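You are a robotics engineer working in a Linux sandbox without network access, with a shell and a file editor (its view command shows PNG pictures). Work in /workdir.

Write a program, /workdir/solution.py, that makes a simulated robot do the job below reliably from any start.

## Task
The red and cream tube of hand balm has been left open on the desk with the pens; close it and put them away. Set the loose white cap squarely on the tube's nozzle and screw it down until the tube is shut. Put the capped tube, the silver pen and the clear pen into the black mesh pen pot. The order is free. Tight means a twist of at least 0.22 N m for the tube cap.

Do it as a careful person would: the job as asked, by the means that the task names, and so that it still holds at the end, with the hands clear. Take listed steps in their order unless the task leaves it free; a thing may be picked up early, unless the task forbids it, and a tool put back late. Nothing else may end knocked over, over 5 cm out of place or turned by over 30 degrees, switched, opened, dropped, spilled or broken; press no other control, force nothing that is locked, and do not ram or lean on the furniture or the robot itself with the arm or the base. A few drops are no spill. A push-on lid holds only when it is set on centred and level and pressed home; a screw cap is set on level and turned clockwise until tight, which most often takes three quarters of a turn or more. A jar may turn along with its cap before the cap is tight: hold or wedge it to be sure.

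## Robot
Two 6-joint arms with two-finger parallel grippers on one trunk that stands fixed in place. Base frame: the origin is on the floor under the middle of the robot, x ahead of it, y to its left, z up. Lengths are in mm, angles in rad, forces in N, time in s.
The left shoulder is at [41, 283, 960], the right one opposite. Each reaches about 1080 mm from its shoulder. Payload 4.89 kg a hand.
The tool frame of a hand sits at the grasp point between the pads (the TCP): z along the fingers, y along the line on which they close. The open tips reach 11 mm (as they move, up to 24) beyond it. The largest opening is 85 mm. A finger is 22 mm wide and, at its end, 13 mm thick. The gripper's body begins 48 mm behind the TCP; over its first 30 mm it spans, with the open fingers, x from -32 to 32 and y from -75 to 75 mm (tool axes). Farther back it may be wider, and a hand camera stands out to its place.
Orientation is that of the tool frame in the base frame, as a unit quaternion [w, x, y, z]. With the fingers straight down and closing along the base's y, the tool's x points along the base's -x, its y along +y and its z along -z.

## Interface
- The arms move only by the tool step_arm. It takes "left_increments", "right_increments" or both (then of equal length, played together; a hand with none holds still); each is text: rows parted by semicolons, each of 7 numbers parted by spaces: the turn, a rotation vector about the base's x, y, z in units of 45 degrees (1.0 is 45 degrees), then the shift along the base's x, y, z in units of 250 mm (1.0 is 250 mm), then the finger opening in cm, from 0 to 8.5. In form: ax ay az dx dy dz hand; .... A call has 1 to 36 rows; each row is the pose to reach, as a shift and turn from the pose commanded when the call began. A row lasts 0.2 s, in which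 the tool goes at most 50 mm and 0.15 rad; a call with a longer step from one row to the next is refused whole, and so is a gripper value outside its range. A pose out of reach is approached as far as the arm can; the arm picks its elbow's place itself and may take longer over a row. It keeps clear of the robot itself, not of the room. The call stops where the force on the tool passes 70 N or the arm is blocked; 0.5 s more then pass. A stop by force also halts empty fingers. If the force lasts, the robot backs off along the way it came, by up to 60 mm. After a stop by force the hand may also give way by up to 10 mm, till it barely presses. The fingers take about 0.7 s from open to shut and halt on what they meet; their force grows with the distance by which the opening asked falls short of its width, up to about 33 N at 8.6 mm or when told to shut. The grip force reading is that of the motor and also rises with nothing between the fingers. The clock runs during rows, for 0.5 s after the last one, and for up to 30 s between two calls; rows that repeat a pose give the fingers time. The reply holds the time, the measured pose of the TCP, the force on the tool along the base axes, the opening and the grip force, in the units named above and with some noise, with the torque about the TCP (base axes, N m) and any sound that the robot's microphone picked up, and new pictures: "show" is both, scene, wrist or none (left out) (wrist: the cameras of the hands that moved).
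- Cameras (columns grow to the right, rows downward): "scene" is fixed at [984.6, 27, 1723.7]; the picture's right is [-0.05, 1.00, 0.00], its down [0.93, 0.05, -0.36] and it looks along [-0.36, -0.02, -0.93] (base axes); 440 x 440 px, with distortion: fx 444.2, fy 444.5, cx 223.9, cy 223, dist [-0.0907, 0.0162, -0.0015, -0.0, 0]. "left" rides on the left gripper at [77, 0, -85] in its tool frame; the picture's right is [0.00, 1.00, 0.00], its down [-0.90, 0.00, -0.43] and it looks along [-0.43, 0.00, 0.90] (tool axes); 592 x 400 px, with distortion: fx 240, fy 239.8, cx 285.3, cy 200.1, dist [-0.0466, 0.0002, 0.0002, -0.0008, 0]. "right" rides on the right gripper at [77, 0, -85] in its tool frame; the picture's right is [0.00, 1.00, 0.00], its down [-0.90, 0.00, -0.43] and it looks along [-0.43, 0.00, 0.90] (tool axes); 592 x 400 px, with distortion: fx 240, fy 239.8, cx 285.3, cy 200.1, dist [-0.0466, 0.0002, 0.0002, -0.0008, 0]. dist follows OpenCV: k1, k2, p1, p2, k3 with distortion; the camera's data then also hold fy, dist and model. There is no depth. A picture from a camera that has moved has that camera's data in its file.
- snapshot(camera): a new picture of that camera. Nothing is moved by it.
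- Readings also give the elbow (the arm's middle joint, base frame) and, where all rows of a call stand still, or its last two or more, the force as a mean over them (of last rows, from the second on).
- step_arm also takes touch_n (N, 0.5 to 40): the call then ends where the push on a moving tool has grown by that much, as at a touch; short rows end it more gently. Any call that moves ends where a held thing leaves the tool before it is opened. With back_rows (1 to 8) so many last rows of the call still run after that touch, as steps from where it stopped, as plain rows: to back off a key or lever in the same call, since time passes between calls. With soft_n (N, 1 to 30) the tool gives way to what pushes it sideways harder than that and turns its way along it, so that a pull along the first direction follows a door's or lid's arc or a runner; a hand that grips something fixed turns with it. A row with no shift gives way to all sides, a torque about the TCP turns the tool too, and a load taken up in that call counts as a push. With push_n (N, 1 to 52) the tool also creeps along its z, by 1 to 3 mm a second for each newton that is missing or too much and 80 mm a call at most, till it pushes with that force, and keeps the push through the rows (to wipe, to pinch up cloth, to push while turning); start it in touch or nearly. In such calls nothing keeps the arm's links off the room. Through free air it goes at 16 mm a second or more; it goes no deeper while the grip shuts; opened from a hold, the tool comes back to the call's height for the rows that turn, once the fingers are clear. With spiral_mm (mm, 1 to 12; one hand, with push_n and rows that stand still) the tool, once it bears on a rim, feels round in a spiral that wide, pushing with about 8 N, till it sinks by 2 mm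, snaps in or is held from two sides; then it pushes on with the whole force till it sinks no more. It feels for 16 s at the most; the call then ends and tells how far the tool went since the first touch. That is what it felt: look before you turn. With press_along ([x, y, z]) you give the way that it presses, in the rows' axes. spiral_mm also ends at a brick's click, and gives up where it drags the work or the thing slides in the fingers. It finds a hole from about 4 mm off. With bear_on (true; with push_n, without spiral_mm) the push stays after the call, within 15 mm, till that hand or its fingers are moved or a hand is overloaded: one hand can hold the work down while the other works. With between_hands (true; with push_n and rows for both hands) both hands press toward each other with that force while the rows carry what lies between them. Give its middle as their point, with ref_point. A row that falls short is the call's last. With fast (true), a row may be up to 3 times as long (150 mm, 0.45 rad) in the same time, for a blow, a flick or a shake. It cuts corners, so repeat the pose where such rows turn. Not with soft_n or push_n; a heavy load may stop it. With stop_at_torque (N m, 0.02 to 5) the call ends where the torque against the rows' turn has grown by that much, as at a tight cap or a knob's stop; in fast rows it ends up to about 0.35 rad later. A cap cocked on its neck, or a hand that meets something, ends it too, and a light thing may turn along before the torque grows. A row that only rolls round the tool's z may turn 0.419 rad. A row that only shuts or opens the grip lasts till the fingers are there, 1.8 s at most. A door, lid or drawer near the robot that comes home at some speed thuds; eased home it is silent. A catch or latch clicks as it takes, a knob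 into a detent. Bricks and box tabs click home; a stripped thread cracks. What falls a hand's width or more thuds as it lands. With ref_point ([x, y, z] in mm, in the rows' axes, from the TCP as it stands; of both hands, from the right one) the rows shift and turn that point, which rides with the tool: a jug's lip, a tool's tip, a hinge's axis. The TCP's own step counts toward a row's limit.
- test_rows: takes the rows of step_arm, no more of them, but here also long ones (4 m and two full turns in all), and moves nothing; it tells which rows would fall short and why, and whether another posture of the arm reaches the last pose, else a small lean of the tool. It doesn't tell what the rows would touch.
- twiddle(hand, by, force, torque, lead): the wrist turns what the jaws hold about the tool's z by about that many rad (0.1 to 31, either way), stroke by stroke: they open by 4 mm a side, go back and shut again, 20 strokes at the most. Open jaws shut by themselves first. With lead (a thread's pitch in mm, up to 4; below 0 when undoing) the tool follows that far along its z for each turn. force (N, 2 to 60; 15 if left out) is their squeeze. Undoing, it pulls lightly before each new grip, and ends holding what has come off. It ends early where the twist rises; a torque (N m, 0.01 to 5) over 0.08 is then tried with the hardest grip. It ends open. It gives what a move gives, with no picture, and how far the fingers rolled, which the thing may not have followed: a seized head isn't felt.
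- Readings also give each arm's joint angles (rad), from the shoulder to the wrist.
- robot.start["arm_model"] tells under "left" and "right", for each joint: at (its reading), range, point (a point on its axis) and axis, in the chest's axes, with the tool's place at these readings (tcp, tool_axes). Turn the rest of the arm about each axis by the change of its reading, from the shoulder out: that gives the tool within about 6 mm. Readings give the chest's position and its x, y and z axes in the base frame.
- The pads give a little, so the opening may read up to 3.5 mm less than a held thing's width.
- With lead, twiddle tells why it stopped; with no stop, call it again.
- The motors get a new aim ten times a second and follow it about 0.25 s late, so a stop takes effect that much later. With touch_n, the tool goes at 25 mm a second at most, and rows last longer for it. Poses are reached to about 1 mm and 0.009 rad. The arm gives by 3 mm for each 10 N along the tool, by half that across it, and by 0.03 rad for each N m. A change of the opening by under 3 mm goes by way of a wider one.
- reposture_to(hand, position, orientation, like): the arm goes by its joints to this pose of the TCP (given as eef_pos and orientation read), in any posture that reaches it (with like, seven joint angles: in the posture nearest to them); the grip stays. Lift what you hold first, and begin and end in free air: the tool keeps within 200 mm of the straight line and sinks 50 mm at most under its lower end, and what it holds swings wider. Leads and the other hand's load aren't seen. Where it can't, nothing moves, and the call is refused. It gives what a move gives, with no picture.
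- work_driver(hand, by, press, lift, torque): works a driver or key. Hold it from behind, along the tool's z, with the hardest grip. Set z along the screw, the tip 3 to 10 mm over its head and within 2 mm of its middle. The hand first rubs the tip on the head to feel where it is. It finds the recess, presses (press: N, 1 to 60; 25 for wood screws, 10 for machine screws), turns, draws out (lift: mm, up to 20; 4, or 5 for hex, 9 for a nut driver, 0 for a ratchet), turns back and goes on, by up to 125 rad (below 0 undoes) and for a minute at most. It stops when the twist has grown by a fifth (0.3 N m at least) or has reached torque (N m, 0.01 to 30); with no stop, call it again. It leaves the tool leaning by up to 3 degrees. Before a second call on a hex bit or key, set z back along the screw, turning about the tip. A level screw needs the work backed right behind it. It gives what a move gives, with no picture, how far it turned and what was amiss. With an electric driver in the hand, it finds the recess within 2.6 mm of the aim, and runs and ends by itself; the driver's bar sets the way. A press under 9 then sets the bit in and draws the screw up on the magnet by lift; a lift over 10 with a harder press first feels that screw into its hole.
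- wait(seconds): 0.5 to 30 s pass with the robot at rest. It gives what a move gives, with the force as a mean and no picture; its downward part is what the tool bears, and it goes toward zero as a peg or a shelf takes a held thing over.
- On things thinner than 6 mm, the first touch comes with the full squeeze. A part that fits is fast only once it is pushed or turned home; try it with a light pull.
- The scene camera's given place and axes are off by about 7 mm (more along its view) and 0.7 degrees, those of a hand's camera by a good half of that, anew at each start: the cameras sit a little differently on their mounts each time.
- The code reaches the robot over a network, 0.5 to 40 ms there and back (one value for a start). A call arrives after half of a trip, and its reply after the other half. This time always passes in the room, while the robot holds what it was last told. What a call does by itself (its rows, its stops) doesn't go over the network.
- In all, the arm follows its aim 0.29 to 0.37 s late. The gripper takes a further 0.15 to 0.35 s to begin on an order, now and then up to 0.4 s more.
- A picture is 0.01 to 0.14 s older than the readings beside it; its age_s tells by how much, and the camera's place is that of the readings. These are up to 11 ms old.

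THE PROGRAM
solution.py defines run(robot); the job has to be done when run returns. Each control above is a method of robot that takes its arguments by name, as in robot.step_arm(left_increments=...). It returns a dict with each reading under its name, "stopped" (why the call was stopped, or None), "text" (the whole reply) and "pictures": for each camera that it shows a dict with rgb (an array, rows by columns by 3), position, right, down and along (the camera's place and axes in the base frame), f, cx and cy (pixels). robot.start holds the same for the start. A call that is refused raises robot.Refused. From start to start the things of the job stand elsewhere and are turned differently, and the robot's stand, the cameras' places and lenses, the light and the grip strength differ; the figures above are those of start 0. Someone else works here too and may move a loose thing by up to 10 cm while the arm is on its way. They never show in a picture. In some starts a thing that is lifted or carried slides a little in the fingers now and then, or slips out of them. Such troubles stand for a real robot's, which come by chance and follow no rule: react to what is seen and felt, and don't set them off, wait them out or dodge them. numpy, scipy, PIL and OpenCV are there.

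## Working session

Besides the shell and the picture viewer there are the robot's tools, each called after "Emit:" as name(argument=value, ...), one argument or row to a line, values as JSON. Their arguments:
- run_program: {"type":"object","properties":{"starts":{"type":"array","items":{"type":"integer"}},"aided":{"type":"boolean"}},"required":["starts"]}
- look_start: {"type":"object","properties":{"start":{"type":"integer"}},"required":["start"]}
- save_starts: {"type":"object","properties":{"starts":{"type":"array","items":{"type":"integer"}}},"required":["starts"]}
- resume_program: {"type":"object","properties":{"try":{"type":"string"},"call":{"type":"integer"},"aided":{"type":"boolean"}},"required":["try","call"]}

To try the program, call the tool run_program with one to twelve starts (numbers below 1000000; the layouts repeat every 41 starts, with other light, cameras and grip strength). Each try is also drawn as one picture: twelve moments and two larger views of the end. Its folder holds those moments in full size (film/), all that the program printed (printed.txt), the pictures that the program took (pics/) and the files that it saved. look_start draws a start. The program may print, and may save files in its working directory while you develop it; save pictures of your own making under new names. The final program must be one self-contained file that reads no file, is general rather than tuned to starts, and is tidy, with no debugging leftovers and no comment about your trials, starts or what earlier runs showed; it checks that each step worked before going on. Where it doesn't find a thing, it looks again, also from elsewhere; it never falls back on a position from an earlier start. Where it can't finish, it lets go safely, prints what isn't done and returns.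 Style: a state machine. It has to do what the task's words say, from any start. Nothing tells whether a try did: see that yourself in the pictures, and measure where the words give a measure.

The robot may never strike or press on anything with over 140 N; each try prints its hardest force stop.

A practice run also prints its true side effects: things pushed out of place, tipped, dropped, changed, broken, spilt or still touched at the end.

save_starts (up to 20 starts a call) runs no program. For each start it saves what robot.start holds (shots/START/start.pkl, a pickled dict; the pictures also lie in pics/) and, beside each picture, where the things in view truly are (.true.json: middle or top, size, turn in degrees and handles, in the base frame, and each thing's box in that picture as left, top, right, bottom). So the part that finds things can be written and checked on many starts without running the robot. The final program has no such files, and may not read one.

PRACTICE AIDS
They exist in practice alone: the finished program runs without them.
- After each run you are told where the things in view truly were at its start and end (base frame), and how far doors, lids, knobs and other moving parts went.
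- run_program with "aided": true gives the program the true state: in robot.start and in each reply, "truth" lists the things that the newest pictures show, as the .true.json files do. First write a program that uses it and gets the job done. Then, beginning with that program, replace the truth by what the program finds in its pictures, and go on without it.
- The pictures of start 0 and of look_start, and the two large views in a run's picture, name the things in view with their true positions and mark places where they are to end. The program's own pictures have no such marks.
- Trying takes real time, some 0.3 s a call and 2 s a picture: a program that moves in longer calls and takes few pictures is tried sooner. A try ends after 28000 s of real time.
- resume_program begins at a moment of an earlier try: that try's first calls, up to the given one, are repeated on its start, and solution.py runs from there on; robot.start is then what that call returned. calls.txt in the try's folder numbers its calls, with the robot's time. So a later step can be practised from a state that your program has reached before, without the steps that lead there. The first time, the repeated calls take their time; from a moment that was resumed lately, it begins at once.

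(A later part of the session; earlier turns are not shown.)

```bash
cd /workdir; cat src/50_find.py src/55_fit.py
```

```text
# ---------------------------------------------------------------------------------------------------- finding

class Map:
    """A square of a picture, laid flat at some height and seen from above; rows run along x, columns along y."""

    def __init__(self, view, centre, half, step):
        self.step, self.eye = step, view.pose.p
        span = np.arange(-round(half / step), round(half / step) + 1) * step
        self.points = grid(np.array(centre, float), X, Y, span, span)
        self.rgb, self.seen = view.sample(self.points)

    def mean(self, values, along, across):
        """The mean over boxes of this size, which lie along the columns."""
        return cv2.blur(values, (self.cells(along), self.cells(across)))

    def filled(self, values):
        """The values, with their median where the room isn't seen."""
        return np.where(self.seen, values, np.median(values[self.seen]) if self.seen.any() else 0).astype(np.float32)

    def cells(self, length):
        return 2 * int(length / self.step / 2) + 1

    def ahead(self, values, along=0.0, across=0.0):
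        return np.roll(values, (-round(across / self.step), -round(along / self.step)), (0, 1))

    def disc(self, diameter):
        return cv2.getStructuringElement(cv2.MORPH_ELLIPSE, (self.cells(diameter),) * 2)

    def peaks(self, score, least):
        """The places where the score has a peak of at least this height, the highest first."""
        found = (score == ndimage.maximum_filter(score, self.cells(14))) & (score > least)
        return self.points[found][np.argsort(-score[found])]

    def sweep(self, layers, allowed, response, yaws):
        """The best score, place and bearing of a pattern that `response` looks for along the columns."""
        size, best = self.seen.shape, (-np.inf, None, None)
        stack = np.dstack([allowed, *layers]).astype(np.float32)
        for yaw in yaws:
            warp = cv2.getRotationMatrix2D(((size[0] - 1) / 2,) * 2, 90 - yaw, 1)
            inside, *turned_layers = cv2.split(cv2.warpAffine(stack, warp, size))
            score = np.where(inside > 0.5, response(*turned_layers), -np.inf)
            row, column = np.unravel_index(score.argmax(), size)
            if score[row, column] > best[0]:
                v, u = cv2.invertAffineTransform(warp) @ [column, row, 1]
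                best = (float(score[row, column]), self.points[0, 0] + self.step * np.array([u, v, 0]), yaw)
        return best


def find_desk(views, height):
    """The desk's origin: the shift of the furniture model that best explains where bare wood is seen."""
    step, votes = 3.0, 0.0
    points = grid(np.array([0, 0, height]), X, Y, np.arange(450, 1250, step), np.arange(-650, 650, step))
    for view in views:
        rgb, seen = view.sample(points)
        colour = greyness(rgb)
        wood = np.percentile(colour[seen & (np.abs(points[..., 1]) < 200) & (points[..., 0] > 750)], 30)
        votes = votes + seen * np.clip((wood + 0.3 - colour) / 0.15, -1, 1)
    model = grid(Z, X, Y, np.arange(-60, 400, step), np.arange(-450, 450, step))
    bare = (model[..., 0] > 0) & (Room.box_distances(model, Room.FURNITURE[Room.FLAT]).min(-1) > 0)
    match = cv2.matchTemplate(np.float32(votes), np.float32(2.0 * bare - 1), cv2.TM_CCORR)
    row, column = np.unravel_index(match.argmax(), match.shape)
    return points[row, column] - model[0, 0] * [1, 1, 0]


def best_of(things, least):
    return max((thing for thing in things if thing.score > least), key=lambda thing: thing.score, default=None)


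def on_desk(room, top):
    """The places of a map where a loose thing can lie: on the bare desk or on flat clutter."""
    local = top.points - room.origin
    return top.seen & (local[..., 0] > 0) & (local[..., 0] < 420) & (room.from_clutter(top.points, room.BEDS) > 4) \
        & (local[..., 1] > -420) & (local[..., 1] < 550)


def bedded(thing, view, room):
    """A thing that seemed to lie on the desk, raised along the line of sight onto any flat clutter under it."""
    level, sight = room.level(thing.p), view.pose.p - thing.p
    return replace(thing, pose=thing.pose.shifted(sight * (level - thing.level) / sight[2]), level=level)


def apart(top, known, gap):
    """The places of a map that are this far from where the known things show in it."""
    free, corner = np.ones(top.seen.shape, np.uint8), top.points[0, 0]
    for ball in itertools.chain(*(thing.balls() for thing in known)):
        place = top.eye + (ball[:3] - top.eye) * (corner - top.eye)[2] / (ball[:3] - top.eye)[2]
        row, column = np.round((place - corner)[:2] / top.step).astype(int)
        cv2.circle(free, (int(column), int(row)), round((ball[3] + gap) / top.step), 0, -1)
    return free > 0


def spot_tube(view, room, centre, half, step):
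    """The lying tube, by its red band between two cream ones, and whether it has its cap on."""
    top = Map(view, np.r_[centre[:2], room.desk + 12], half, step)

    def response(light, red):
        front, middle, rear = (top.ahead(top.mean(light, size, 14), at) for at, size in ((28, 20), (0, 22), (-24, 10)))
        beside = np.maximum(*(top.ahead(top.mean(light, 20, 6), 28, side) for side in (-19, 19)))
        band, seam = top.mean(red, 22, 16), top.ahead(top.mean(red, 6, 22), -38)
        cream = np.maximum(*(top.ahead(top.mean(red, 10, 14), at) for at in (28, -24)))
        return np.minimum.reduce([front - middle, rear - middle, 1.5 * (band - cream)]) \
            + 0.3 * np.minimum(front - beside, 1) + 0.5 * np.minimum(seam - cream, 1)

    score, place, yaw = top.sweep([lightness(top.rgb), crimson(top.rgb)], on_desk(room, top), response,
                                  range(0, 360, 8))
    if score < 0.6:
        return None
    tube = fit_on_desk(bedded(lying("tube", place, yaw, room.desk), view, room), [view])
    if measure_rim(tube, [view]):
        tube = fit_on_desk(replace(tube, capped=True), [view])
    return tube if tube.score > 0.5 else None


def whiteness(view, cap):
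    """How much lighter than its surroundings the lightest part of the cap is, less any tint."""
    rings = np.array([circle(cap.p, view.pose.R, radius, 16) for radius in (3, 6, 9, 11, 19, 21)])
    rgb = view.sample(rings)[0]
    inside = rgb[:4].reshape(-1, 3)
    lightest = inside[np.argsort(lightness(inside))[-12:]].mean(0)
    return lightness(lightest) - np.median(lightness(rgb[4:])) - 2 * np.ptp(log_colours(lightest))


def spot_cap(view, room, centre, half, step, known):
    """The cap: a white patch or ring of its size and outline that isn't part of a known thing."""
    top = Map(view, np.r_[centre[:2], room.desk + 11], half, step)
    white = top.filled(np.log(top.rgb.min(-1) + 8) + greyness(top.rgb))
    patch = cv2.morphologyEx(white, cv2.MORPH_OPEN, top.disc(13))
    score = cv2.GaussianBlur(patch - cv2.morphologyEx(patch, cv2.MORPH_OPEN, top.disc(44)), (0, 0), 5 / step)
    for place in top.peaks(score * (on_desk(room, top) & apart(top, known, 7)), 0.3)[:6]:
        cap = fit_on_desk(bedded(standing("cap", place, room.desk), view, room), [view])
        if whiteness(view, cap) > 0.4:
            cap = cap if cap.score > 0.9 else fit_cap(cap, [view])
            if cap.score > 0.72:
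                return cap
    return None


def tones(rgb, gap=1):
    """Greyness and lightness, with dark lines of up to so many rows, such as a pen's clip, filled in."""
    return np.dstack([greyness(rgb), cv2.morphologyEx(lightness(rgb), cv2.MORPH_CLOSE, np.ones((gap, 1)))])


def contrasts(line, *flanks):
    """By how much the tones of a line differ from each flank's as a pen's do: greyer than wood, lighter than grey."""
    weight = np.where(np.minimum(*flanks)[..., 0] > -0.2, 1.0, 0.25)
    return [(line - flank)[..., 0] + weight * (line - flank)[..., 1] for flank in flanks]


def spot_pens(view, room, centre, half, step, known):
    """Pens, as straight ridges that stand out from both their flanks; which end is which is left open.

    A faint or partly hidden ridge, or one on the clutter, only counts while a pen is unaccounted for.
    """
    top = Map(view, np.r_[centre[:2], room.desk + PEN_RADIUS], half, step)
    allowed, pens = on_desk(room, top), []

    def response(grey, light, usable):
        line = top.mean(np.dstack([grey, light]), 6, 5)
        ridge = np.minimum(*contrasts(line, top.ahead(line, 0, -9), top.ahead(line, 0, 9)))
        return top.mean(np.clip(ridge, -0.1, 0.45) * usable, 130, 0)

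    listed = len(room.find("pen"))
    for count in range(listed, 2):
        missed = count + sum(thing.kind == "pen" for thing in room.stowed) < 2
        usable = allowed & apart(top, [*known, *pens], 3) & (missed or room.from_clutter(top.points) > 8)
        score, place, yaw = top.sweep([tones(top.rgb), usable], allowed, response, range(0, 180, 4))
        if score < (0.17 if missed else 0.33):
            break
        pens.append(bedded(lying("pen", place, yaw, room.desk, length=PEN_LENGTH, score=score), view, room))
    return pens


def spot_things(view, room, centre, half):
    """The loose things in a picture that the room doesn't list yet."""
    found = [] if room.find("tube") else [spot_tube(view, room, centre, half, 2.5)]
    known = room.things + room.phantoms + [thing for thing in found if thing]
    if not any(thing.capped or thing.kind == "cap" for thing in known + room.stowed if thing not in room.phantoms):
        found.append(spot_cap(view, room, centre, half, 2.0, known))
    found = [thing for thing in found if thing]
    return found + spot_pens(view, room, centre, half, 2.5, known + found)


def spot_pot(view, room, centre, half, step):
    """The pot: of the places with a grey floor under a grey ring, the one where its outline fits best."""
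    floor, rim = (Map(view, np.r_[centre[:2], room.desk + h], half, step) for h in (POT_FLOOR, POT_HEIGHT))
    radius = np.hypot(*np.mgrid[-50:50.1:step, -50:50.1:step])
    score = 0.0
    for top, inner, outer in ((floor, (0, 37), (43, 49)), (rim, (37, 41), (43, 48))):
        inside, outside = (np.float32((radius >= a) & (radius <= b)) for a, b in (inner, outer))
        score = score + cv2.filter2D(top.filled(greyness(top.rgb)), -1, inside / inside.sum() - outside / outside.sum())
    score = score * (room.from_clutter(floor.points) > 30) * (room.from_edge(floor.points) > 10)
    pots = [standing("pot", place, room.desk) for place in floor.peaks(score, 0.2)[:5]] + [room.pot]
    return best_of([fit_on_desk(fit_on_desk(pot, [view]), [view]) for pot in pots if pot], 0.55)


def shows_more(before, after):
    """Whether the second of two maps of the pot has light things in it that the first has not."""
    gain = lightness(after.rgb) - cv2.dilate(lightness(before.rgb), np.ones((3, 3)))
    return ((gain > 0.3) * after.disc(len(gain) * after.step - 1)).sum() * after.step ** 2 > 30


# ---------------------------------------------------------------------------------------------------- measuring
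#
# An outline is a list of (points, outward, colour): points in the thing's own axes that should lie on an edge in the
# picture, the way out across that edge, and a measure of colour that falls that way.

STRIP = 0.5


def pale(rgb):
    return (rgb[..., 1] + rgb[..., 2]) / 2


def rosy(rgb):
    return rgb[..., 0] + rgb[..., 2] - 2 * rgb[..., 1]


def grey(rgb):
    return 1.5 * (rgb[..., 2] - rgb[..., 0])


def flanks(eye, along, section):
    """Where the sight from the eye grazes a body at these places on its z axis, and the way out there.

    section(along) gives the half axes of the body's elliptic section.
    """
    (width, depth), (next_width, next_depth) = section(along), section(along + 1)
    u, v, level = eye[0] / width, eye[1] / depth, np.ones((2, len(along)))
    for _ in range(5):
        angles = np.arctan2(v, u) + [[-1], [1]] * np.arccos(np.clip(level / np.hypot(u, v), -0.99, 0.99))
        c, s = np.cos(angles), np.sin(angles)
        taper = c * c * (next_width / width - 1) + s * s * (next_depth / depth - 1)
        level = (level + 1 + (eye[2] - along) * taper) / 2
    points = np.stack([width * c, depth * s, np.broadcast_to(along, c.shape)], -1).reshape(-1, 3)
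    return points, unit(np.stack([c / width, s / depth, 0 * c], -1).reshape(-1, 3))


def end_edge(eye, height, radius, facing, count=28):
    """The part of a cylinder's end that is seen against the background; facing is 1 for its top, -1 for its foot."""
    outward = circle(np.zeros(3), np.eye(3), 1.0, count)
    points = radius * outward + height * Z
    shown = (((eye - points) * outward).sum(1) > 0) != (facing * (eye[2] - height) > 0)
    return points[shown], outward[shown] + facing * Z


def cylinder_outline(eye, low, high, radius, colour, count=28):
    sides = flanks(eye, np.linspace(low + 1.5, high - 1.5, 5), lambda _: (radius, radius))
    ends = end_edge(eye, low, radius, -1, count), end_edge(eye, high, radius, 1, count)
    return [(*edge, colour) for edge in (sides, *ends)]


def tube_outline(eye, capped):
    (first, second, third), shoulder = TUBE_BANDS, TUBE_SHOULDER
    edges = []
    for low, high, colour in ((first, second, pale), (second, third, rosy), (third, shoulder, pale)):
        edges.append((*flanks(eye, np.arange(low + 2.5, high - 1, 3), tube_section), colour))
    for along, way in ((first, -1), (second, 1), (third, -1), (TUBE_LINE, 1)):
        width, depth = tube_section(along)
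        outward = circle(np.zeros(3), np.eye(3), 1.0, 24)
        points = outward * [width, depth, 0] + along * Z
        shown = (unit(eye - points) * unit(outward / [width, depth, 1])).sum(1) > 0.45
        edges.append((points[shown], np.tile(way * Z, (shown.sum(), 1)), pale))
    if capped:
        return edges
    points, outward = end_edge(eye, shoulder, 11.5, 1, 20)
    beside = np.abs(points @ cross(Z, unit(eye * [1, 1, 0]))) > NOZZLE_RADIUS + 1.5
    edges.append((points[beside], outward[beside], pale))
    if abs(unit(eye - NOZZLE_TOP * Z)[2]) < 0.65:
        edges += cylinder_outline(eye, NOZZLE_FOOT + 1, NOZZLE_TOP, NOZZLE_RADIUS, pale, 12)[::2]
    return edges


def outline(thing, eye):
    eye = thing.pose.inverse().apply(eye)
    if thing.kind == "tube":
        return tube_outline(eye, thing.capped)
    if thing.kind == "cap":
        return cylinder_outline(eye, -CAP_HEIGHT / 2, CAP_HEIGHT / 2, CAP_RADIUS, pale)
    return cylinder_outline(eye, 0.0, POT_HEIGHT, POT_RADIUS, grey, 60)


def seek_edges(thing, view, reach, aloft):
    """For each point of the outline that is in view: its normal in the picture, the edge found along that normal
    within reach (mm), the pixel's size there, and how clear the edge is (0 to 1).

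    A thing aloft has an unknown background, which may be lighter than the thing or darker.
    """
    found = []
    for local, outward, colour in outline(thing, view.pose.p):
        if not len(local):
            continue
        points, outward = thing.pose.apply(local), outward @ thing.pose.R.T
        sight = points - view.pose.p
        along = np.cross(np.cross(thing.axis, local @ thing.pose.R.T), sight)
        flank = np.abs(outward @ thing.axis) < 1e-6
        across = np.where(flank[:, None], outward, along * np.sign((along * outward).sum(1))[:, None])
        pixels, size = view.project(points), np.linalg.norm(sight, axis=1) / view.K[0, 0]
        normals = unit(view.project(points + 0.1 * unit(across)) - pixels)
        offsets = np.arange(-1, 1.001, 1 / 16) * (reach / size.mean() + 2)
        step = offsets[1] - offsets[0]
        rgb, seen = view.colours(pixels[:, None] + offsets[:, None] * normals[:, None], view.depth(points)[:, None])
        fall = -ndimage.gaussian_filter1d(colour(rgb), 0.7 / step, axis=1, order=1, mode="nearest") / step
        if aloft:
            fall = np.maximum(fall, -0.5 * fall)
        best = np.argmax((fall * (1 - 0.4 * (offsets / offsets[-1]) ** 2))[:, 1:-1], 1) + 1
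        before, peak, after = (fall[np.arange(len(best)), best + k] for k in (-1, 0, 1))
        bend = np.minimum(before + after - 2 * peak, -1e-6)
        offset = offsets[best] + step * np.clip(0.5 * (before - after) / bend, -1, 1)
        clear = np.clip((peak - 1.5) / 5, 0, 1)
        found.append(np.column_stack([local, normals, pixels + offset[:, None] * normals, size, clear])[seen[:, 16]])
    found = np.vstack(found)
    return found[:, :3], found[:, 3:5], found[:, 5:7], found[:, 7], found[:, 8]


def fit_outline(thing, views, axes, spread, aloft=False):
    """Move the thing until its outline lies on the edges in the views.

    `spread` tells how far it may be off: shifts along the given axes and turns about them, through its middle.
    The score of the result is the share of its outline that lies on clear edges.
    """
    pivot, steps = Pose(thing.p, axes), np.diag(spread)[np.flatnonzero(spread)]
    local, x, ones = pivot.inverse() @ thing.pose, np.zeros(len(steps)), np.eye(len(steps))
    for reach in (6.0, 3.0, 1.5, 1.2):
        edges = [seek_edges(thing, view, reach, aloft) for view in views]
        sizes, clear = (np.concatenate([edge[k] for edge in edges]) for k in (3, 4))
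        if len(clear) < 8:
            return replace(thing, score=0.0)

        def gaps(x):
            pose = pivot.nudged(x @ steps) @ local
            return sizes * np.concatenate([((view.project(pose.apply(points)) - found) * normals).sum(1)
                                           for view, (points, normals, found, _, _) in zip(views, edges)])

        first, change = gaps(x), 0 * x
        slopes = np.column_stack([(gaps(x + 0.01 * one) - first) / 0.01 for one in ones])
        for _ in range(8):                  # least squares, weighted anew each time against stray edges
            weighted = slopes.T * clear ** 2 / np.hypot(1, clear * (first + slopes @ change) * 4 / reach)
            pull = 1 / np.hypot(1, (x + change) * 4 / reach)
            change = -np.linalg.solve(weighted @ slopes + np.diag(pull), weighted @ first + pull * x)
        x = x + change
        thing = thing.moved(pivot.nudged(x @ steps) @ local)
    return replace(thing, score=float(np.mean(clear * (np.abs(gaps(x)) < 1.0 + 0.4 * sizes))))


def fit_on_desk(thing, views):
    """As fit_outline, for a thing that can only shift on the desk and turn on it."""
    return fit_outline(thing, views, np.eye(3), [10, 10, 0, 0, 0, 10 * thing.lies])


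def measure_rim(tube, views, aloft=False):
    """Where the rim of the cap is on the tube's axis, or None if the tube has no cap on."""
    cap = fit_outline(cap_on(tube), views, tube.pose.R, [1.5, 0, 3, 0, 0, 0], aloft)
    log("rim", rim_height(cap, tube), cap.score, tube.pose.inverse().apply(cap.p)) if aloft else 0  #DEV
    return rim_height(cap, tube) if cap.score > 0.5 and rim_height(cap, tube) > TUBE_SHOULDER else None


def fit_cap(cap, views):
    """The cap, standing or on its side, whichever fits best. Which end is open is left undecided."""
    ways = [standing("cap", cap.p, cap.level)] + [lying("cap", cap.p, yaw, cap.level) for yaw in range(0, 180, 30)]
    return fit_on_desk(max((fit_on_desk(way, views) for way in ways), key=lambda way: way.score), views)


def face_cap(cap, views):
    """The cap, turned end for end if need be, or None if no end is seen. Its mouth is a rim round a dark inside."""
    votes = []
    for view, facing in itertools.product(views, (1, -1)):
        eye, level = cap.pose.inverse().apply(view.pose.p), facing * CAP_HEIGHT / 2
        slant = facing * unit(eye - level * Z)[2]
        if slant > 0.3:
            rim = (end_edge(eye, level, 1.0, facing)[0] * [1, 1, 0])[None] * np.linspace(10, 12, 9)[:, None, None]
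            inside = np.array([circle(np.zeros(3), np.eye(3), radius, 24) for radius in (3, 5, 7, 8)])
            rim, inside = (lightness(view.sample(cap.pose.apply(points + level * Z))[0]) for points in (rim, inside))
            hollow = np.median(rim.max(0)) - np.percentile(inside, 25)
            face_cap.debug.append((facing, round(slant, 2), round(hollow, 2)))  #DEV
            votes.append(facing * slant * np.clip(0.17 - hollow, -0.17, 0.17))
    return cap.moved(cap.pose.nudged([0, 0, 0, 180 * (sum(votes) < 0), 0, 0])) if votes else None
face_cap.debug = []  #DEV


def pen_strip(pen, view, side):
    """The picture along a pen's line in cells of STRIP mm, with the places along it and across it."""
    along, across = np.arange(-125, 125.01, STRIP), np.arange(-side, side + 0.01, STRIP)
    return *view.sample(grid(pen.p, pen.pose.R[:, 0], pen.axis, across, along)), along, across


def fit_pen_line(pen, view, side):
    """Shift the pen by up to `side` and turn it a little onto the ridge in the picture.

    The score of the result is the share of its visible length that lies on a ridge.
    """
    rgb, seen, along, across = pen_strip(pen, view, side + 18)
    line, flank = cv2.blur(tones(rgb, 11), (7, 15)), round(9 / STRIP)
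    ridge = np.maximum(np.minimum(*contrasts(line, np.roll(line, flank, 0), np.roll(line, -flank, 0))), -0.1) * seen
    trials = np.array(list(itertools.product(np.arange(-side, side + 0.1, 0.5), np.linspace(-side, side, 25) / 100)))
    columns = np.flatnonzero(np.abs(along) < pen.length / 2 - 10)
    rows = np.round((trials[:, :1] + trials[:, 1:] * along[columns] - across[0]) / STRIP).astype(int)
    best = np.argmax(ridge[rows, columns].mean(1) - 0.05 * np.abs(trials[:, 1]))
    shown = seen[rows[best], columns]
    score = (ridge[rows[best], columns][shown] > 0.12).mean() if shown.sum() * STRIP > 20 else 0.0
    offset, slope = trials[best][:, None] * pen.pose.R[:, 0]
    return lying("pen", pen.p + offset, bearing(pen.axis + slope), pen.level, length=pen.length, score=score)


def measure_pen(pen, view):
    """A pen's line and both its ends from close by, or None. Its button is at the end with the black clip."""
    pen = fit_pen_line(fit_pen_line(pen, view, 9.0), view, 3.0)
    rgb, seen, along, across = pen_strip(pen, view, 12.0)
    lanes = (tones(rgb, 11)[rows].mean(0) for rows in (np.abs(across) < 1.6, across < -8, across > 8))
    ridge, seen = np.maximum(*contrasts(*lanes)), seen[np.abs(across) < 5].all(0)
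    level = max(np.median(ridge[np.abs(along) < 50]), 0.05)
    total = np.r_[0, np.cumsum(np.clip(ridge / level - 0.45, -0.45, 0.45) * seen)]
    runs = [(total[n:] - total[:-n], n) for n in range(round(138 / STRIP), round(166 / STRIP))]
    gains, count = max(runs, key=lambda run: run[0].max())
    first = int(gains.argmax())
    if pen.score < 0.75 or not np.pad(seen, 8)[first:first + count + 16].all():
        return None
    value = cv2.blur(np.log(rgb.max(-1) + 8), (15, 1))
    shade = cv2.morphologyEx(value, cv2.MORPH_BLACKHAT, np.ones((13, 1))) - 0.5 * value
    shade = shade[np.abs(across) < 5.6, first:first + count].max(0)
    clip = slice(round(14 / STRIP), round(42 / STRIP))
    way = 1 if shade[::-1][clip].mean() > shade[clip].mean() else -1
    measure_pen.debug = (rgb[:, max(first - 20, 0):first + count + 20], shade[::-1][clip].mean() - shade[clip].mean())  #DEV
    return lying("pen", pen.at(along[first:first + count].mean()), bearing(way * pen.axis), pen.level,
                 length=count * STRIP, score=pen.score)
```

```bash
cd /workdir; cat src/60_plan.py; cat dev/lg.sh dev/load.py dev/devtail.py; cat build.sh
```

```text
# ---------------------------------------------------------------------------------------------------- planning

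TUBE_PITCH = 6.0            # the held tube leans away from the palm, which keeps the hand's camera off the cap
TUBE_GRIP = 16.0            # where the tube is gripped, along its axis
FLAT_GRIP = (0.0, 0.0, 8.0)     # the tube's middle in the left hand's axes, when it is held by its flat sides
WITHDRAW = 46.0             # how far the left hand has to draw back to be clear of the tube
SIDE_LOOK = 95.0            # where on that axis the right fingertips are while their camera looks at the tube
AROUND_CAP = 36.0           # the opening of the right fingers between two grips of the cap
POT_PLAY = 38.0             # the pot is never left farther than this from where it stood
OPENING = {"pen": 26.0, "cap": 44.0, "tube": 50.0, "pot": 24.0}
WIDTH = {"pen": (5.0, 14.0), "cap": (12.0, 28.0), "tube": (22.0, 36.0), "flat": (8.0, 22.0)}


def both_ways(*values):
    return [sign * value for value in values for sign in (1, -1) if value or sign > 0]


def rotated(items, by):
    return items and items[by % len(items):] + items[:by % len(items)]


def tilted(yaw, degrees):
    """Straight down, swung by this angle toward a bearing."""
    return heading(yaw) * np.sin(np.radians(degrees)) - Z * np.cos(np.radians(degrees))


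def grasp(arm, thing, point, yaw, tilt, side=1, opening=None):
    """The stance whose fingertips rest on the desk beside a point, pointing toward a bearing by the tilt.

    With side 1 the camera is ahead of the fingers, with -1 behind. Its load is the thing as it will be held.
    """
    opening = opening or OPENING[thing.kind]
    axes = frame(tilted(yaw, tilt), side * heading(yaw))
    tips = np.r_[point[:2], point[2] + 11 * abs(np.sin(np.radians(tilt)))]
    pose = Pose(tips - tip_reach(opening) * axes[:, 2], axes)
    return Stance(arm, pose, opening, thing.moved(pose.inverse() @ thing.pose))


class Planner:
    """Finds grasps and places that the arms can reach without touching anything else."""

    def __init__(self, body):
        self.body, self.room, self.left, self.right = body, body.room, body.left, body.right

    def free_arms(self):
        return [arm for arm in (self.left, self.right) if not arm.load]

    def beside(self, arm):
        """Where the other arm will be: at home, unless it holds something."""
        return arm.other.stance() if arm.other.load else arm.other.stance(arm.other.home)

    def approachable(self, stance, thing, beside=None):
        """Whether the empty hand can come down to this stance from above."""
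        if any(stance.arm.joints(stance.pose.shifted(up * Z)) is None for up in (0, HOVER)):
            return False
        empty, beside = replace(stance, load=None), (beside or self.beside(stance.arm)).balls()
        return all(empty.shifted(up * Z).gap([thing], beside) > need for up, need in ((6, 4.5), (22, 6), (HOVER, 8)))

    def has_way(self, stance):
        """Whether the empty hand can travel from home to the place over this stance."""
        arm = stance.arm
        return arm.route(arm.stance(arm.home, stance.opening), stance.pose.shifted(HOVER * Z), beside=self.beside(arm))

    def lookouts(self, point, distance, targets=(), way=-Z):
        """Stances from which a free hand's camera looks at a point, about this way, and sees the targets."""
        options, tilts, swings, rolls = [], (0, 15, 30, 42), both_ways(0, 25), both_ways(0, 70, 150)
        for arm, tilt, swing, roll in itertools.product(self.free_arms(), tilts, swings, rolls):
            yaw = bearing(point - arm.shoulder) + swing
            axes = frame(tilted(yaw, tilt), -heading(yaw)) @ turn(Z, roll)
            sight = axes @ unit([-0.17, 0, 1])
            eye = point - distance * sight
            cost = angle_between(sight, way) + 0.05 * abs(roll) + 0.03 * np.linalg.norm(eye - arm.pose.p)
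            options.append((cost, arm.stance(Pose(eye - axes @ CAMERA, axes)), eye))
        for _, stance, eye in sorted(options, key=lambda option: option[0]):
            if all(self.room.pot_distance(np.linspace(eye, target, 30)).min() > 5 for target in targets) \
                    and stance.gap(beside=self.beside(stance.arm).balls()) > 20:
                yield stance

    # ------------------------------------------------------------------------------------------ capping

    def tube_grasp(self, tube):
        return grasp(self.left, tube, tube.under(TUBE_GRIP), bearing(tube.axis), TUBE_SLOPE + TUBE_PITCH)

    def tube_in_reach(self, tube):
        stance = self.tube_grasp(tube)
        return self.approachable(stance, tube) and self.has_way(stance)

    @staticmethod
    def over_nozzle(tube, palm, height, sideways=False):
        """The right hand on the tube's axis, with its fingertips at this place on it.

        Its camera is opposite the left palm, or else looks at the tube from the robot's side.
        """
        axes = frame(-tube.axis, cross(palm.z, Z) if sideways else palm.z)
        return Pose(tube.at(height + tip_reach(2 * CAP_RADIUS)), axes)

    @staticmethod
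    def flat_gripped(tube, palm):
        """The tube as it sits in the left hand after a quarter turn."""
        return tube.moved(Pose(palm.apply(FLAT_GRIP), frame(tube.axis, palm.z)))

    def stations(self, load):
        """Stances of the left hand that hold the tube up for the right one, the lowest and most upright first."""
        room, options = self.room, []
        for inside, y, z, yaw, pitch in itertools.product(range(60, 190, 20), range(-150, 251, 50), (85, 105, 135),
                                                          range(-125, -69, 9), (0, 5, 10, 15, 20, 25)):
            place = np.array([room.origin[0] + inside, y, room.desk + z])
            cost = pitch + 0.2 * z + ((180 - inside) / 18) ** 2 + 0.15 * max(0, 190 - flat_distance(place, room.pot.p))
            options.append((cost + 0.02 * abs(y - 80), place, yaw, pitch))
        used = set()
        for _, place, yaw, pitch in sorted(options, key=lambda option: option[0]):
            stance = self.left.stance(Pose(place, frame(tilted(yaw, 90 - pitch), Z)), 30.0, load)
            if tuple(place[:2]) in used or self.left.joints(stance.pose) is None:
                continue
            tube = load.moved(stance.pose @ load.pose)
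            flat = self.flat_gripped(tube, stance.pose)
            over = [self.right.stance(self.over_nozzle(held, stance.pose, height, sideways), AROUND_CAP)
                    for held, height, sideways in ((tube, CAP_SHUT, False), (tube, CAP_SHUT, True),
                                                   (flat, CAP_SHUT + 5, False), (tube, SIDE_LOOK + 15, True))]
            q, withdrawn = self.left.joints(stance.pose), replace(stance.shifted(-WITHDRAW * stance.pose.z), load=None)
            if q[2] > 0.35 and q[4] > 0.25 and all(self.right.joints(s.pose, limits=False)[2] > 0.42 for s in over) \
                    and all(s.gap() > 15 for s in over + [stance]) and withdrawn.gap() > 12:
                used.add(tuple(place[:2]))
                yield stance, over[-1].pose

    def cap_grasps(self, cap):
        """The right hand's grasps of the standing cap from straight above."""
        grasps = [grasp(self.right, cap, cap.under(), yaw, 0) for yaw in (-120, -150, -90, 180, -60, 150, -30)]
        return [g for g in grasps if self.approachable(g, cap, self.left.stance(self.left.home))]

    def waits(self, load):
        """Stances in which the left hand can wait with the tube low over the desk."""
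        for x, y, yaw in itertools.product(range(70, 320, 40), range(100, 420, 50), (-90, -50)):
            tube = lying("tube", self.room.origin + [x, y, 0], yaw, self.room.desk + HOVER)
            stance = self.left.stance(tube.pose @ load.pose.inverse(), 30.0, load)
            if self.room.from_clutter(tube.p) > 35 and stance.gap() > 15:
                yield stance

    def capping(self, cap, load):
        """Where the left hand waits with the tube, how the right one takes the cap, and where they meet; or None."""
        grasps = self.cap_grasps(cap)
        lifts = [replace(g.shifted(HOVER * Z), opening=2 * CAP_RADIUS) for g in grasps]
        waits = [wait for wait in self.waits(load) if any(self.approachable(g, cap, wait) for g in grasps)]
        stations = list(itertools.islice(self.stations(load), 8)) if grasps else []
        for ceiling, (station, over) in itertools.product((20, 300), stations):
            if not any(self.right.route(lifted, over, [cap], self.left.stance(self.left.home)) for lifted in lifts):
                continue
            waits.sort(key=lambda wait: flat_distance(wait.pose.p, station.pose.p + 170 * Y)
                       - 4 * min(self.room.from_clutter(wait.held.p), 70))
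            for wait, (g, lifted) in itertools.product([station] + waits[:12], zip(grasps, lifts)):
                way = self.approachable(g, cap, wait) and self.right.route(lifted, over, [cap], wait)
                if way and max(pose.p[2] for pose in way) < over.p[2] + ceiling \
                        and self.left.route(wait, station.pose, [cap], replace(lifted, pose=over)):
                    return wait, g, station, over
        return None

    # ------------------------------------------------------------------------------------------ stowing

    def in_pot(self, thing, azimuth, lean, roll):
        """The thing standing in the pot and leaning on its rim toward this bearing."""
        axis = -tilted(azimuth + 180, lean)
        foot, at_rim = (TUBE_TAIL, 20.0) if thing.kind == "tube" else (-thing.length / 2, 28.0)
        offset = at_rim - (POT_HEIGHT - POT_FLOOR) * np.tan(np.radians(lean))
        place = self.room.pot.p + offset * heading(azimuth) + POT_FLOOR * Z - foot * axis
        return thing.moved(Pose(place, frame(axis, heading(azimuth + 90)) @ turn(Z, roll)))

    def stowing(self, arm, load, avoid=()):
        """The stance in which to let the load go in the pot, and the height above it from which to lower it."""
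        room, beside, now, options = self.room, self.beside(arm).balls(), arm.joints(arm.pose, limits=False), []
        taken = np.vstack([thing.balls() for thing in room.stowed] + [np.array([[0, 0, 0, 0]])])
        leans = (12, 18, 24) if load.kind == "tube" else (11,)
        rolls = (0, 180, 30, 150, -30, -150) if load.kind == "tube" else range(0, 360, 20)
        for azimuth, lean in itertools.product(range(-180, 180, 20), leans):
            balls = self.in_pot(load, azimuth, lean, 0).balls()
            space = min((cdist(balls[:, :3], taken[:, :3]) - balls[:, 3:] - taken[:, 3]).min(), 14)
            cost = lean - 3 * space + sum(30 * (angle_between(heading(azimuth), way) < 45) for way in avoid)
            cost += 0.4 * max(0, 70 - room.from_edge(room.pot.p + 130 * heading(azimuth)))     # where it would topple
            for roll in rolls:
                pose = self.in_pot(load, azimuth, lean, roll).pose @ load.pose.inverse()
                q = arm.joints(pose)
                if q is not None and q[4] > 0.4:
                    strain = 18 * abs(np.sin(np.radians(roll))) * (load.kind == "tube") + 4 * np.abs(q - now).max()
                    options.append((cost + strain + 0.15 * angle_between(pose.z, -Z) + 30 * max(0, 0.6 - q[2]), pose))
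        for _, pose in sorted(options, key=lambda option: option[0])[:150]:
            entry = POT_HEIGHT + 14
            if arm.stance(pose.shifted(entry * Z), 24.0, load).gap(room.stowed, beside) < 6:
                continue
            for up in (2, 5, 9, 13):
                stance = arm.stance(pose.shifted(up * Z), WIDTH[load.kind][1] + 8)
                if stance.gap(beside=beside) > 3:
                    if all(stance.shifted(h * Z).gap(beside=beside) > 10 for h in (12, 35, 70)):
                        return stance, entry - up
                    break
        return None

    def pen_lookouts(self, pen):
        return self.lookouts(pen.p, 230, pen.at([-85, 0, 85]))

    def pen_in_view(self, pen):
        return any(self.pen_lookouts(pen))

    def pen_in_reach(self, pen):
        return self.pen_in_view(pen) and self.pen_grasp(pen)

    def pen_grasp(self, pen):
        """A grasp near the button, tilted toward the tip, from which the pen can go into the pot tip first."""
        arms = sorted((self.left, self.right), key=lambda arm: flat_distance(arm.shoulder, pen.p))
        for tilt, arm, side in itertools.product((26, 34, 18, 42), arms, (1, -1)):
            stance = grasp(arm, pen, pen.under(pen.length / 2 - 34), bearing(-pen.axis), tilt, side)
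            if self.approachable(stance, pen) and self.stowing(arm, stance.load) and self.has_way(stance):
                return stance
        return None

    # ------------------------------------------------------------------------------------------ moving things

    def loose_grasps(self, thing):
        """Any grasps that serve to shift a thing on the desk, the plainest first."""
        tilts, arms, options = both_ways(0, 12, 22, 31, 40, 48, 56), self.free_arms(), []
        if thing.kind == "pen":
            skews, places = both_ways(0, 12, 25, 38, 50, 60), both_ways(0, 20, 38, 55)
        elif thing.kind == "tube":
            skews, places = both_ways(0, 15, 28, 40, 50), (TUBE_GRIP, TUBE_GRIP + 14, TUBE_GRIP - 14)
        else:
            skews, places = (0, 90, *both_ways(22, 68)) if thing.lies else range(-90, 90, 15), both_ways(0, 5)
        for skew, along, tilt, arm, side, tight in itertools.product(skews, places, tilts, arms, (1, -1), (0, 1)):
            swing = thing.lies * (skew - 90 * round(skew / 90) * (thing.kind == "cap"))
            cost = abs(tilt) + 2.5 * abs(swing) + 0.02 * flat_distance(arm.shoulder, thing.p) + 2 * side + 45 * tight
            cost += abs(along - places[0]) * (0.5 if thing.kind == "pen" else 3)
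            options.append((cost, arm, skew, swing, along, tilt, side, OPENING[thing.kind] - 10 * tight))
        for _, arm, skew, swing, along, tilt, side, opening in sorted(options, key=lambda option: option[0]):
            yaw = bearing(thing.axis) + skew
            point = thing.under() + along * heading(yaw) if thing.kind == "cap" else thing.under(along)
            held = thing.moved(Pose(point, turn(Z, swing)) @ thing.pose.shifted(-point))    # the fingers line it up
            slant = np.radians(abs(swing))
            opening += 22 * np.tan(slant) + np.mean(WIDTH[thing.kind]) * (1 / np.cos(slant) - 1)
            stance = grasp(arm, held, point, yaw, tilt, side, min(opening, 85))
            if self.approachable(stance, thing) and (not swing or self.lies_free(held, thing, 0)):
                yield stance

    def righting_grasps(self, cap):
        """Slanted grasps of a tumbled cap. Put down with the opposite slant, it is a quarter turn nearer upright."""
        yaws = [bearing(-cap.axis)] if cap.lies else range(-180, 180, 30)
        for (tilt, side), arm, yaw in itertools.product(((35, -1), (55, 1), (28, -1), (62, 1)), self.free_arms(), yaws):
            beyond = (CAP_HEIGHT / 2 if cap.lies else CAP_RADIUS) - 0.5 - 11 * np.cos(np.radians(tilt))
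            held = cap.moved(Pose(cap.p, frame(cap.axis, heading(yaw - 90))))
            stance = grasp(arm, held, cap.under() + beyond * heading(yaw), yaw, tilt, side)
            if self.approachable(stance, cap):
                yield stance

    @staticmethod
    def righted(cap):
        """The cap as it rests after a quarter turn about its x axis."""
        height = cap.level + (CAP_HEIGHT / 2 if cap.lies else CAP_RADIUS)
        return cap.moved(Pose(np.r_[cap.p[:2], height], cap.pose.R @ turn(X, -90)))

    def cap_in_reach(self, cap):
        return any(self.cap_grasps(cap) if cap.upright else self.righting_grasps(cap))

    def lies_free(self, moved, thing, gap):
        balls = moved.balls()
        others = np.vstack([t.balls() for t in self.room.things if t is not thing] + [np.zeros((1, 4))])
        return min((self.room.from_clutter(balls[:, :3]) - balls[:, 3]).min(),
                   (self.room.from_edge(balls) - 25).min(), (self.room.pot_distance(balls[:, :3]) - balls[:, 3]).min(),
                   (cdist(balls[:, :2], others[:, :2]) - balls[:, 3:] - others[:, 3]).min()) > gap

    def shifting(self, thing, wanted, attempt=0, righting=False):
        """A grasp of the thing, and a stance in which to set it down so that wanted(thing) holds; or None.

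        Later attempts begin with other grasps.
        """
        room, verdicts = self.room, {}
        places = [room.origin + [x, y, 0] for x in range(50, 300, 25) for y in range(-200, 330, 25)]
        spins = range(-165, 181, 15) if thing.lies or righting else range(-90, 91, 45)
        grasps = list(itertools.islice(self.righting_grasps(thing) if righting else self.loose_grasps(thing), 16))
        for stance in filter(self.has_way, rotated(grasps, 3 * max(attempt - 1, 0))):
            arm, held = stance.arm, self.righted(stance.held) if righting else stance.held
            facing = 15 * round(bearing(held.pose.R[:, 0]) / 15)
            options = [(flat_distance(place, held.p) + 0.8 * abs(spin) + 0.8 * max(0, 110 - room.from_edge(place)),
                        index, (facing + spin) % 360) for index, place in enumerate(places) for spin in spins]
            for _, index, yaw in sorted(options):
                laid, key = self.relaid(held, places[index], yaw), (index, yaw * held.lies)
                down = replace(stance, pose=laid.pose @ stance.load.pose.inverse())
                q = arm.joints(down.pose)
                if q is None or q[2] < 0.4 or not verdicts.get(key, True) or not self.approachable(down, thing):
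                    continue
                verdicts[key] = verdicts.get(key) or self.suits(laid, thing, wanted)
                start = replace(stance.shifted(HOVER * Z), opening=WIDTH[thing.kind][1])
                if verdicts[key] and arm.route(start, down.pose.shifted(HOVER * Z), [thing], self.beside(arm)):
                    return stance, down
        return None

    def blockers(self, thing):
        """The things without which this one could be grasped, each with a test of whether it is out of the way."""
        for other in [other for other in self.room.things if other is not thing]:
            if cdist(other.balls()[:, :2], thing.balls()[:, :2]).min() < 70:
                with self.room.supposing(other, None):
                    stance = next(self.loose_grasps(thing), None)
                if stance:
                    yield other, lambda _, stance=stance: self.approachable(stance, thing)

    def nudging(self, home, distances, things, attempt=0, away=None):
        """A pinch of the pot's rim, and a shift of the pot that leaves these things in reach; or None.

        The pot is to end at one of these distances from its home, at the first if possible, and farther from `away`.
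        """
        room, pot, pinches = self.room, self.room.pot, []
        for tilt, side, arm, yaw, across in itertools.product((0, 15, 30), (1, -1), (self.left, self.right),
                                                              range(0, 360, 20), (90, -90)):
            rim = pot.at(POT_HEIGHT - 22) + (POT_RADIUS - 1) * heading(yaw + across)
            pinches += filter(lambda pinch: self.approachable(pinch, pot), [grasp(arm, pot, rim, yaw, tilt, side)])
        loose = np.vstack([thing.balls() for thing in room.things] + [np.zeros((1, 4))])
        rings = [circle(home, np.eye(3), distance, 16) for distance in distances]
        for place in itertools.chain(*(sorted(ring, key=lambda p: flat_distance(p, pot.p)) for ring in rings)):
            way, moved = np.linspace(pot.p, place, 9), standing("pot", place, room.desk)
            gaps = np.minimum.reduce([(cdist(way[:, :2], loose[:, :2]) - loose[:, 3]).min(1),
                                      room.from_clutter(way), room.from_edge(way)]) - POT_RADIUS
            if gaps.min() < min(gaps[0], 8) or gaps[-1] < 8 \
                    or away and flat_distance(place, away.p) < flat_distance(pot.p, away.p) + 8:
                continue
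            with room.supposing(pot, moved):
                fit = [pinch for pinch in pinches if self.approachable(pinch.shifted(place - pot.p), moved)]
                if not fit or not all(any(itertools.islice(self.loose_grasps(thing), 5, 6)) for thing in things):
                    continue
            for pinch in filter(self.has_way, rotated(fit, 7 * attempt)):
                return pinch, place - pot.p
        return None

    def laying(self, arm):
        """A stance in which the hand can put its load down on a free part of the desk, or None."""
        room, held, resting = self.room, arm.held, arm.load.moved(arm.rest @ arm.load.pose)
        places = [room.origin + [x, y, 0] for x in range(70, 300, 30) for y in range(-200, 330, 30)]
        options = []
        for place, yaw in itertools.product(places, range(-180, 180, 30)):
            pose = self.relaid(resting, place, yaw).pose @ arm.load.pose.inverse()
            cost = flat_distance(place, held.p) + 40 * turned(pose.R, arm.pose.R)
            options.append((cost + 1.5 * max(0, 130 - room.from_edge(place)), place, yaw, pose))
        for _, place, yaw, pose in sorted(options, key=lambda option: option[0]):
            stance = arm.stance(pose, OPENING[held.kind], arm.load)
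            if self.lies_free(self.relaid(resting, place, yaw), None, 30) \
                    and self.approachable(stance, None, arm.other.stance()) \
                    and arm.route(arm.stance(), pose.shifted(HOVER * Z)):
                return stance
        return None

    @staticmethod
    def relaid(thing, place, yaw):
        """The thing at another place of the desk, turned about the vertical until its x axis has this bearing."""
        spin = turn(Z, yaw - bearing(thing.pose.R[:, 0]))
        return replace(thing, pose=Pose(place + (thing.p[2] - thing.level) * Z, spin @ thing.pose.R), level=place[2])

    def suits(self, laid, thing, wanted):
        """Whether the thing, laid like this, would lie free and be as wanted, even if it came to rest a little off."""
        if not self.lies_free(laid, thing, 22):
            return False
        for x, y, spin in ((0, 0, 0), (5, 5, 4), (5, -5, -4), (-6, 0, 0)):
            moved = laid.moved(Pose(laid.p + [x, y, 0], turn(Z, spin) @ laid.pose.R))
            with self.room.supposing(thing, moved):
                if not wanted(moved):
                    return False
        return True


#!/bin/bash
# lg.sh run from to : compact log
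awk -v a=${2:-0} -v b=${3:-9999} '{n=substr($1,2)+0; if(n>=a&&n<=b)print}' /workdir/runs/$1/log.txt | grep -v 'STATE' | sed 's/hand balm //g; s/  */ /g; s/\[ /[/g; s/\.0\b//g' | cut -c1-${4:-200}
import glob,time,sys
for f in sorted(glob.glob('/workdir/src/[0-9]*.py')): exec(compile(open(f).read(),f,'exec'))
from data import *
from PIL import Image
np.set_printoptions(suppress=True,precision=2,linewidth=170)
cal=pickle.load(open('/workdir/dev/cal.pkl','rb'))
def true_room(s):
    T=truth(s); c=T['hand balm tube']['centre']; room=Room([c[0]-149,c[1]-143,752.5])
    room.pot=standing('pot',T['pen pot']['centre'],752.5)
    room.things=[lying('tube',c,-91,752.5),standing('cap',T['tube cap']['centre'],752.5)]+[lying('pen',T[n]['centre'],T[n]['yaw'],752.5,length=L) for n,L in (('silver pen',147),('clear pen',159))]
    return room
def tool(d,h):
    w,x,y,z=d['read'][h+'_orientation']; return Pose(np.array(d['read'][h+'_eef_pos']),Rotation.from_quat([x,y,z,w]).as_matrix())
KIN={'left':Kinematics(1),'right':Kinematics(-1)}
def mask(v,read):
    for h,k in KIN.items():
        T=tool({'read':read},h); w=read[h+'_gripper_width']
        v.hide([T.apply(list(itertools.product(*zip(a,b)))) for a,b in hand_boxes(w)],k.link_balls(k.joints(T,limits=False)))
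    return v
def view(d,mount=np.zeros(6)): return mask(View(d['pic'],mount),d['read'])
def show(im,name='a'): Image.fromarray(np.clip(im,0,255).astype(np.uint8)).save(f'/workdir/pics/{name}.png')
def tile(ims,cols):
    ims=list(ims); h=max(i.shape[0] for i in ims); w=max(i.shape[1] for i in ims)
    W=np.zeros((h*((len(ims)+cols-1)//cols),w*cols,3))
    for k,i in enumerate(ims): W[k//cols*h:k//cols*h+i.shape[0],k%cols*w:k%cols*w+i.shape[1]]=i
    return W
class FakeRobot:
    Refused=RuntimeError
    def __init__(s,st): s.start=st
def fake_body(s):
    b=Body(FakeRobot(start(s))); b.room=true_room(s)
    for a in (b.left,b.right): b.readings[a.name+'_eef_pos']=list(a.home.p)
    return b
def ps(P): return f'{P.p.round()} z:{bearing(P.z):.0f}/{angle_between(P.z,-Z):.0f} x:{bearing(P.R[:,0]):.0f}'
def unplain(x):
    if isinstance(x,(list,tuple)) and len(x)==3 and isinstance(x[0],str) and x[0]=='Pose': return Pose(x[1],x[2])
    if isinstance(x,dict) and 'kind' in x: return Thing(**{'level':752.6,**{k:unplain(v) for k,v in x.items()}})
    if isinstance(x,dict): return {k:unplain(v) for k,v in x.items()}
    if isinstance(x,(list,tuple)): return [unplain(v) for v in x]
    return x
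def snap(run,n):
    d=pickle.load(open(glob.glob(f'/workdir/runs/{run}/snap_{n:03d}_*.pkl')[0],'rb')); d['state']=unplain(d['state']); d['view']=view(d,d['mount'])
    for h in ('left','right'):
        l=d['state'][h]; d[h]=l and l.moved(tool(d,h)@l.pose)
    return d
def crop(v,c,half=45,scale=4,things=(),cols=((0,255,0),(255,0,255),(0,255,255))):
    c=v.project(c); im=cv2.warpAffine(np.clip(v.rgb*(0.9+0.4*(v.cover>5000)[...,None]),0,255),np.array([[scale,0,(half-c[0])*scale],[0,scale,(half-c[1])*scale]]),(int(2*half*scale),)*2,flags=cv2.INTER_CUBIC)
    for th,col in zip(things,cols):
      for pts,_,_ in outline(th,v.pose.p):
        for q in (v.project(th.pose.apply(pts))-c+half)*scale if len(pts) else []: cv2.circle(im,(int(round(q[0])),int(round(q[1]))),1,col,-1)
    return im
def body_at(run,n):
    d=snap(run,n); b=Body(FakeRobot(d['read'])); o,pot,things,stowed=d['state']['room']; b.room=Room(o); b.room.pot,b.room.things,b.room.stowed=pot,things,stowed
    b.left.load,b.right.load=d['state']['left'],d['state']['right']; return b,Planner(b),d
def put(arm,pose,opening=None):
    q=Rotation.from_matrix(pose.R).as_quat(); r=arm.body.readings; r[arm.name+'_eef_pos']=list(pose.p); r[arm.name+'_orientation']=[q[3],*q[:3]]
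    if opening is not None: r[arm.name+'_gripper_width']=opening


# ------------------------------------------------------------------ development hooks
import pickle
np.set_printoptions(suppress=True, precision=1, linewidth=200)
_B = [None]
def _fmt(a):
    if isinstance(a, Thing): return f"<{a.kind} {np.round(a.p, 1)} ax {bearing(a.axis):.0f}/{angle_between(a.axis, Z):.0f} s {a.score:.2f}{f' L{a.length:.0f}' if a.length else ''}>"
    if isinstance(a, Pose): return f"({np.round(a.p, 1)} z {bearing(a.z):.0f}/{angle_between(a.z, -Z):.0f} x {bearing(a.R[:, 0]):.0f})"
    if isinstance(a, float): return f"{a:.2f}"
    return str(a)
def log(*a):
    b = _B[0]
    with open('log.txt', 'a') as f: print(f"[{getattr(b, 'n', 0)} {b.readings.get('t', 0):.0f}s]", *map(_fmt, a), file=f)
def truth(body):
    T = {t['name']: t for t in body.readings.get('truth') or []}
    return ' '.join(f"{k}:{T[k]['centre']}t{T[k].get('tilt')}" for k in ('hand balm tube', 'tube cap') if k in T)
_init, _call, _view = Body.__init__, Body.call, Body.view
def _init2(self, robot):
    _init(self, robot); self.n = 0; _B[0] = self
def _call2(self, control, **kw):
    self.n += 1
    r = _call(self, control, **kw); self.reply = r
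    extra = [l for l in r.get('text', '').split('\n') if l.startswith(('sound', 'heard')) or 'sound' in l]
    if extra or (r.get('stopped') and 'touch_n' not in kw): log('  call', control, r.get('stopped'), extra)
    if 'left the tool' in (r.get('stopped') or ''):
        for a in (self.left, self.right):
            if a.load and a.name in r['stopped']: log('SLIP', a.held, f'seam {bearing(a.held.pose.R[:, 0]):.0f} edge {self.room.from_edge(a.held.p):.0f} high {a.held.p[2] - self.room.desk:.0f}')
    return r
def _view2(self, camera):
    v = _view(self, camera)
    st = dict(room=None if self.room is None else (self.room.origin, self.room.pot and vars(self.room.pot), [vars(t) for t in self.room.things], [vars(t) for t in self.room.stowed]), left=self.left.load and vars(self.left.load), right=self.right.load and vars(self.right.load))
    def plain(x):
        if isinstance(x, Pose): return ('Pose', x.p, x.R)
        if isinstance(x, dict): return {k: plain(v) for k, v in x.items()}
        if isinstance(x, (list, tuple)): return [plain(v) for v in x]
        return x
    pickle.dump(dict(pic=self.reply['pictures'][camera], cam=camera, mount=self.mounts[camera], read={k: v for k, v in self.readings.items() if k != 'pictures'}, truth=self.reply.get('truth'), state=plain(st)), open(f'snap_{self.n:03d}_{camera}.pkl', 'wb'))
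    return v
Body.__init__, Body.call, Body.view = _init2, _call2, _view2
_print = print
def print(*a, **k):
    if 'file' not in k: log('PRINT', *a)
    if 'file' not in k and 'fell short' in a[0]: log('TEXT', _B[0].reply['text'][:700].replace('\n', ' | '))
    _print(*a, **k)
_run = run
def run(robot):
    try: _run(robot)
    except SystemExit: pass
#!/bin/bash
# ./build.sh dev [experiment] | final
cd /workdir
if [ "$1" = final ]; then cat src/[0-9]*.py | grep -v '#DEV' > solution.py; else cat src/[0-9]*.py dev/devtail.py ${2:+dev/$2.py} > solution.py; fi
python3 -c "import ast;ast.parse(open('/workdir/solution.py').read())" && wc -l solution.py
```

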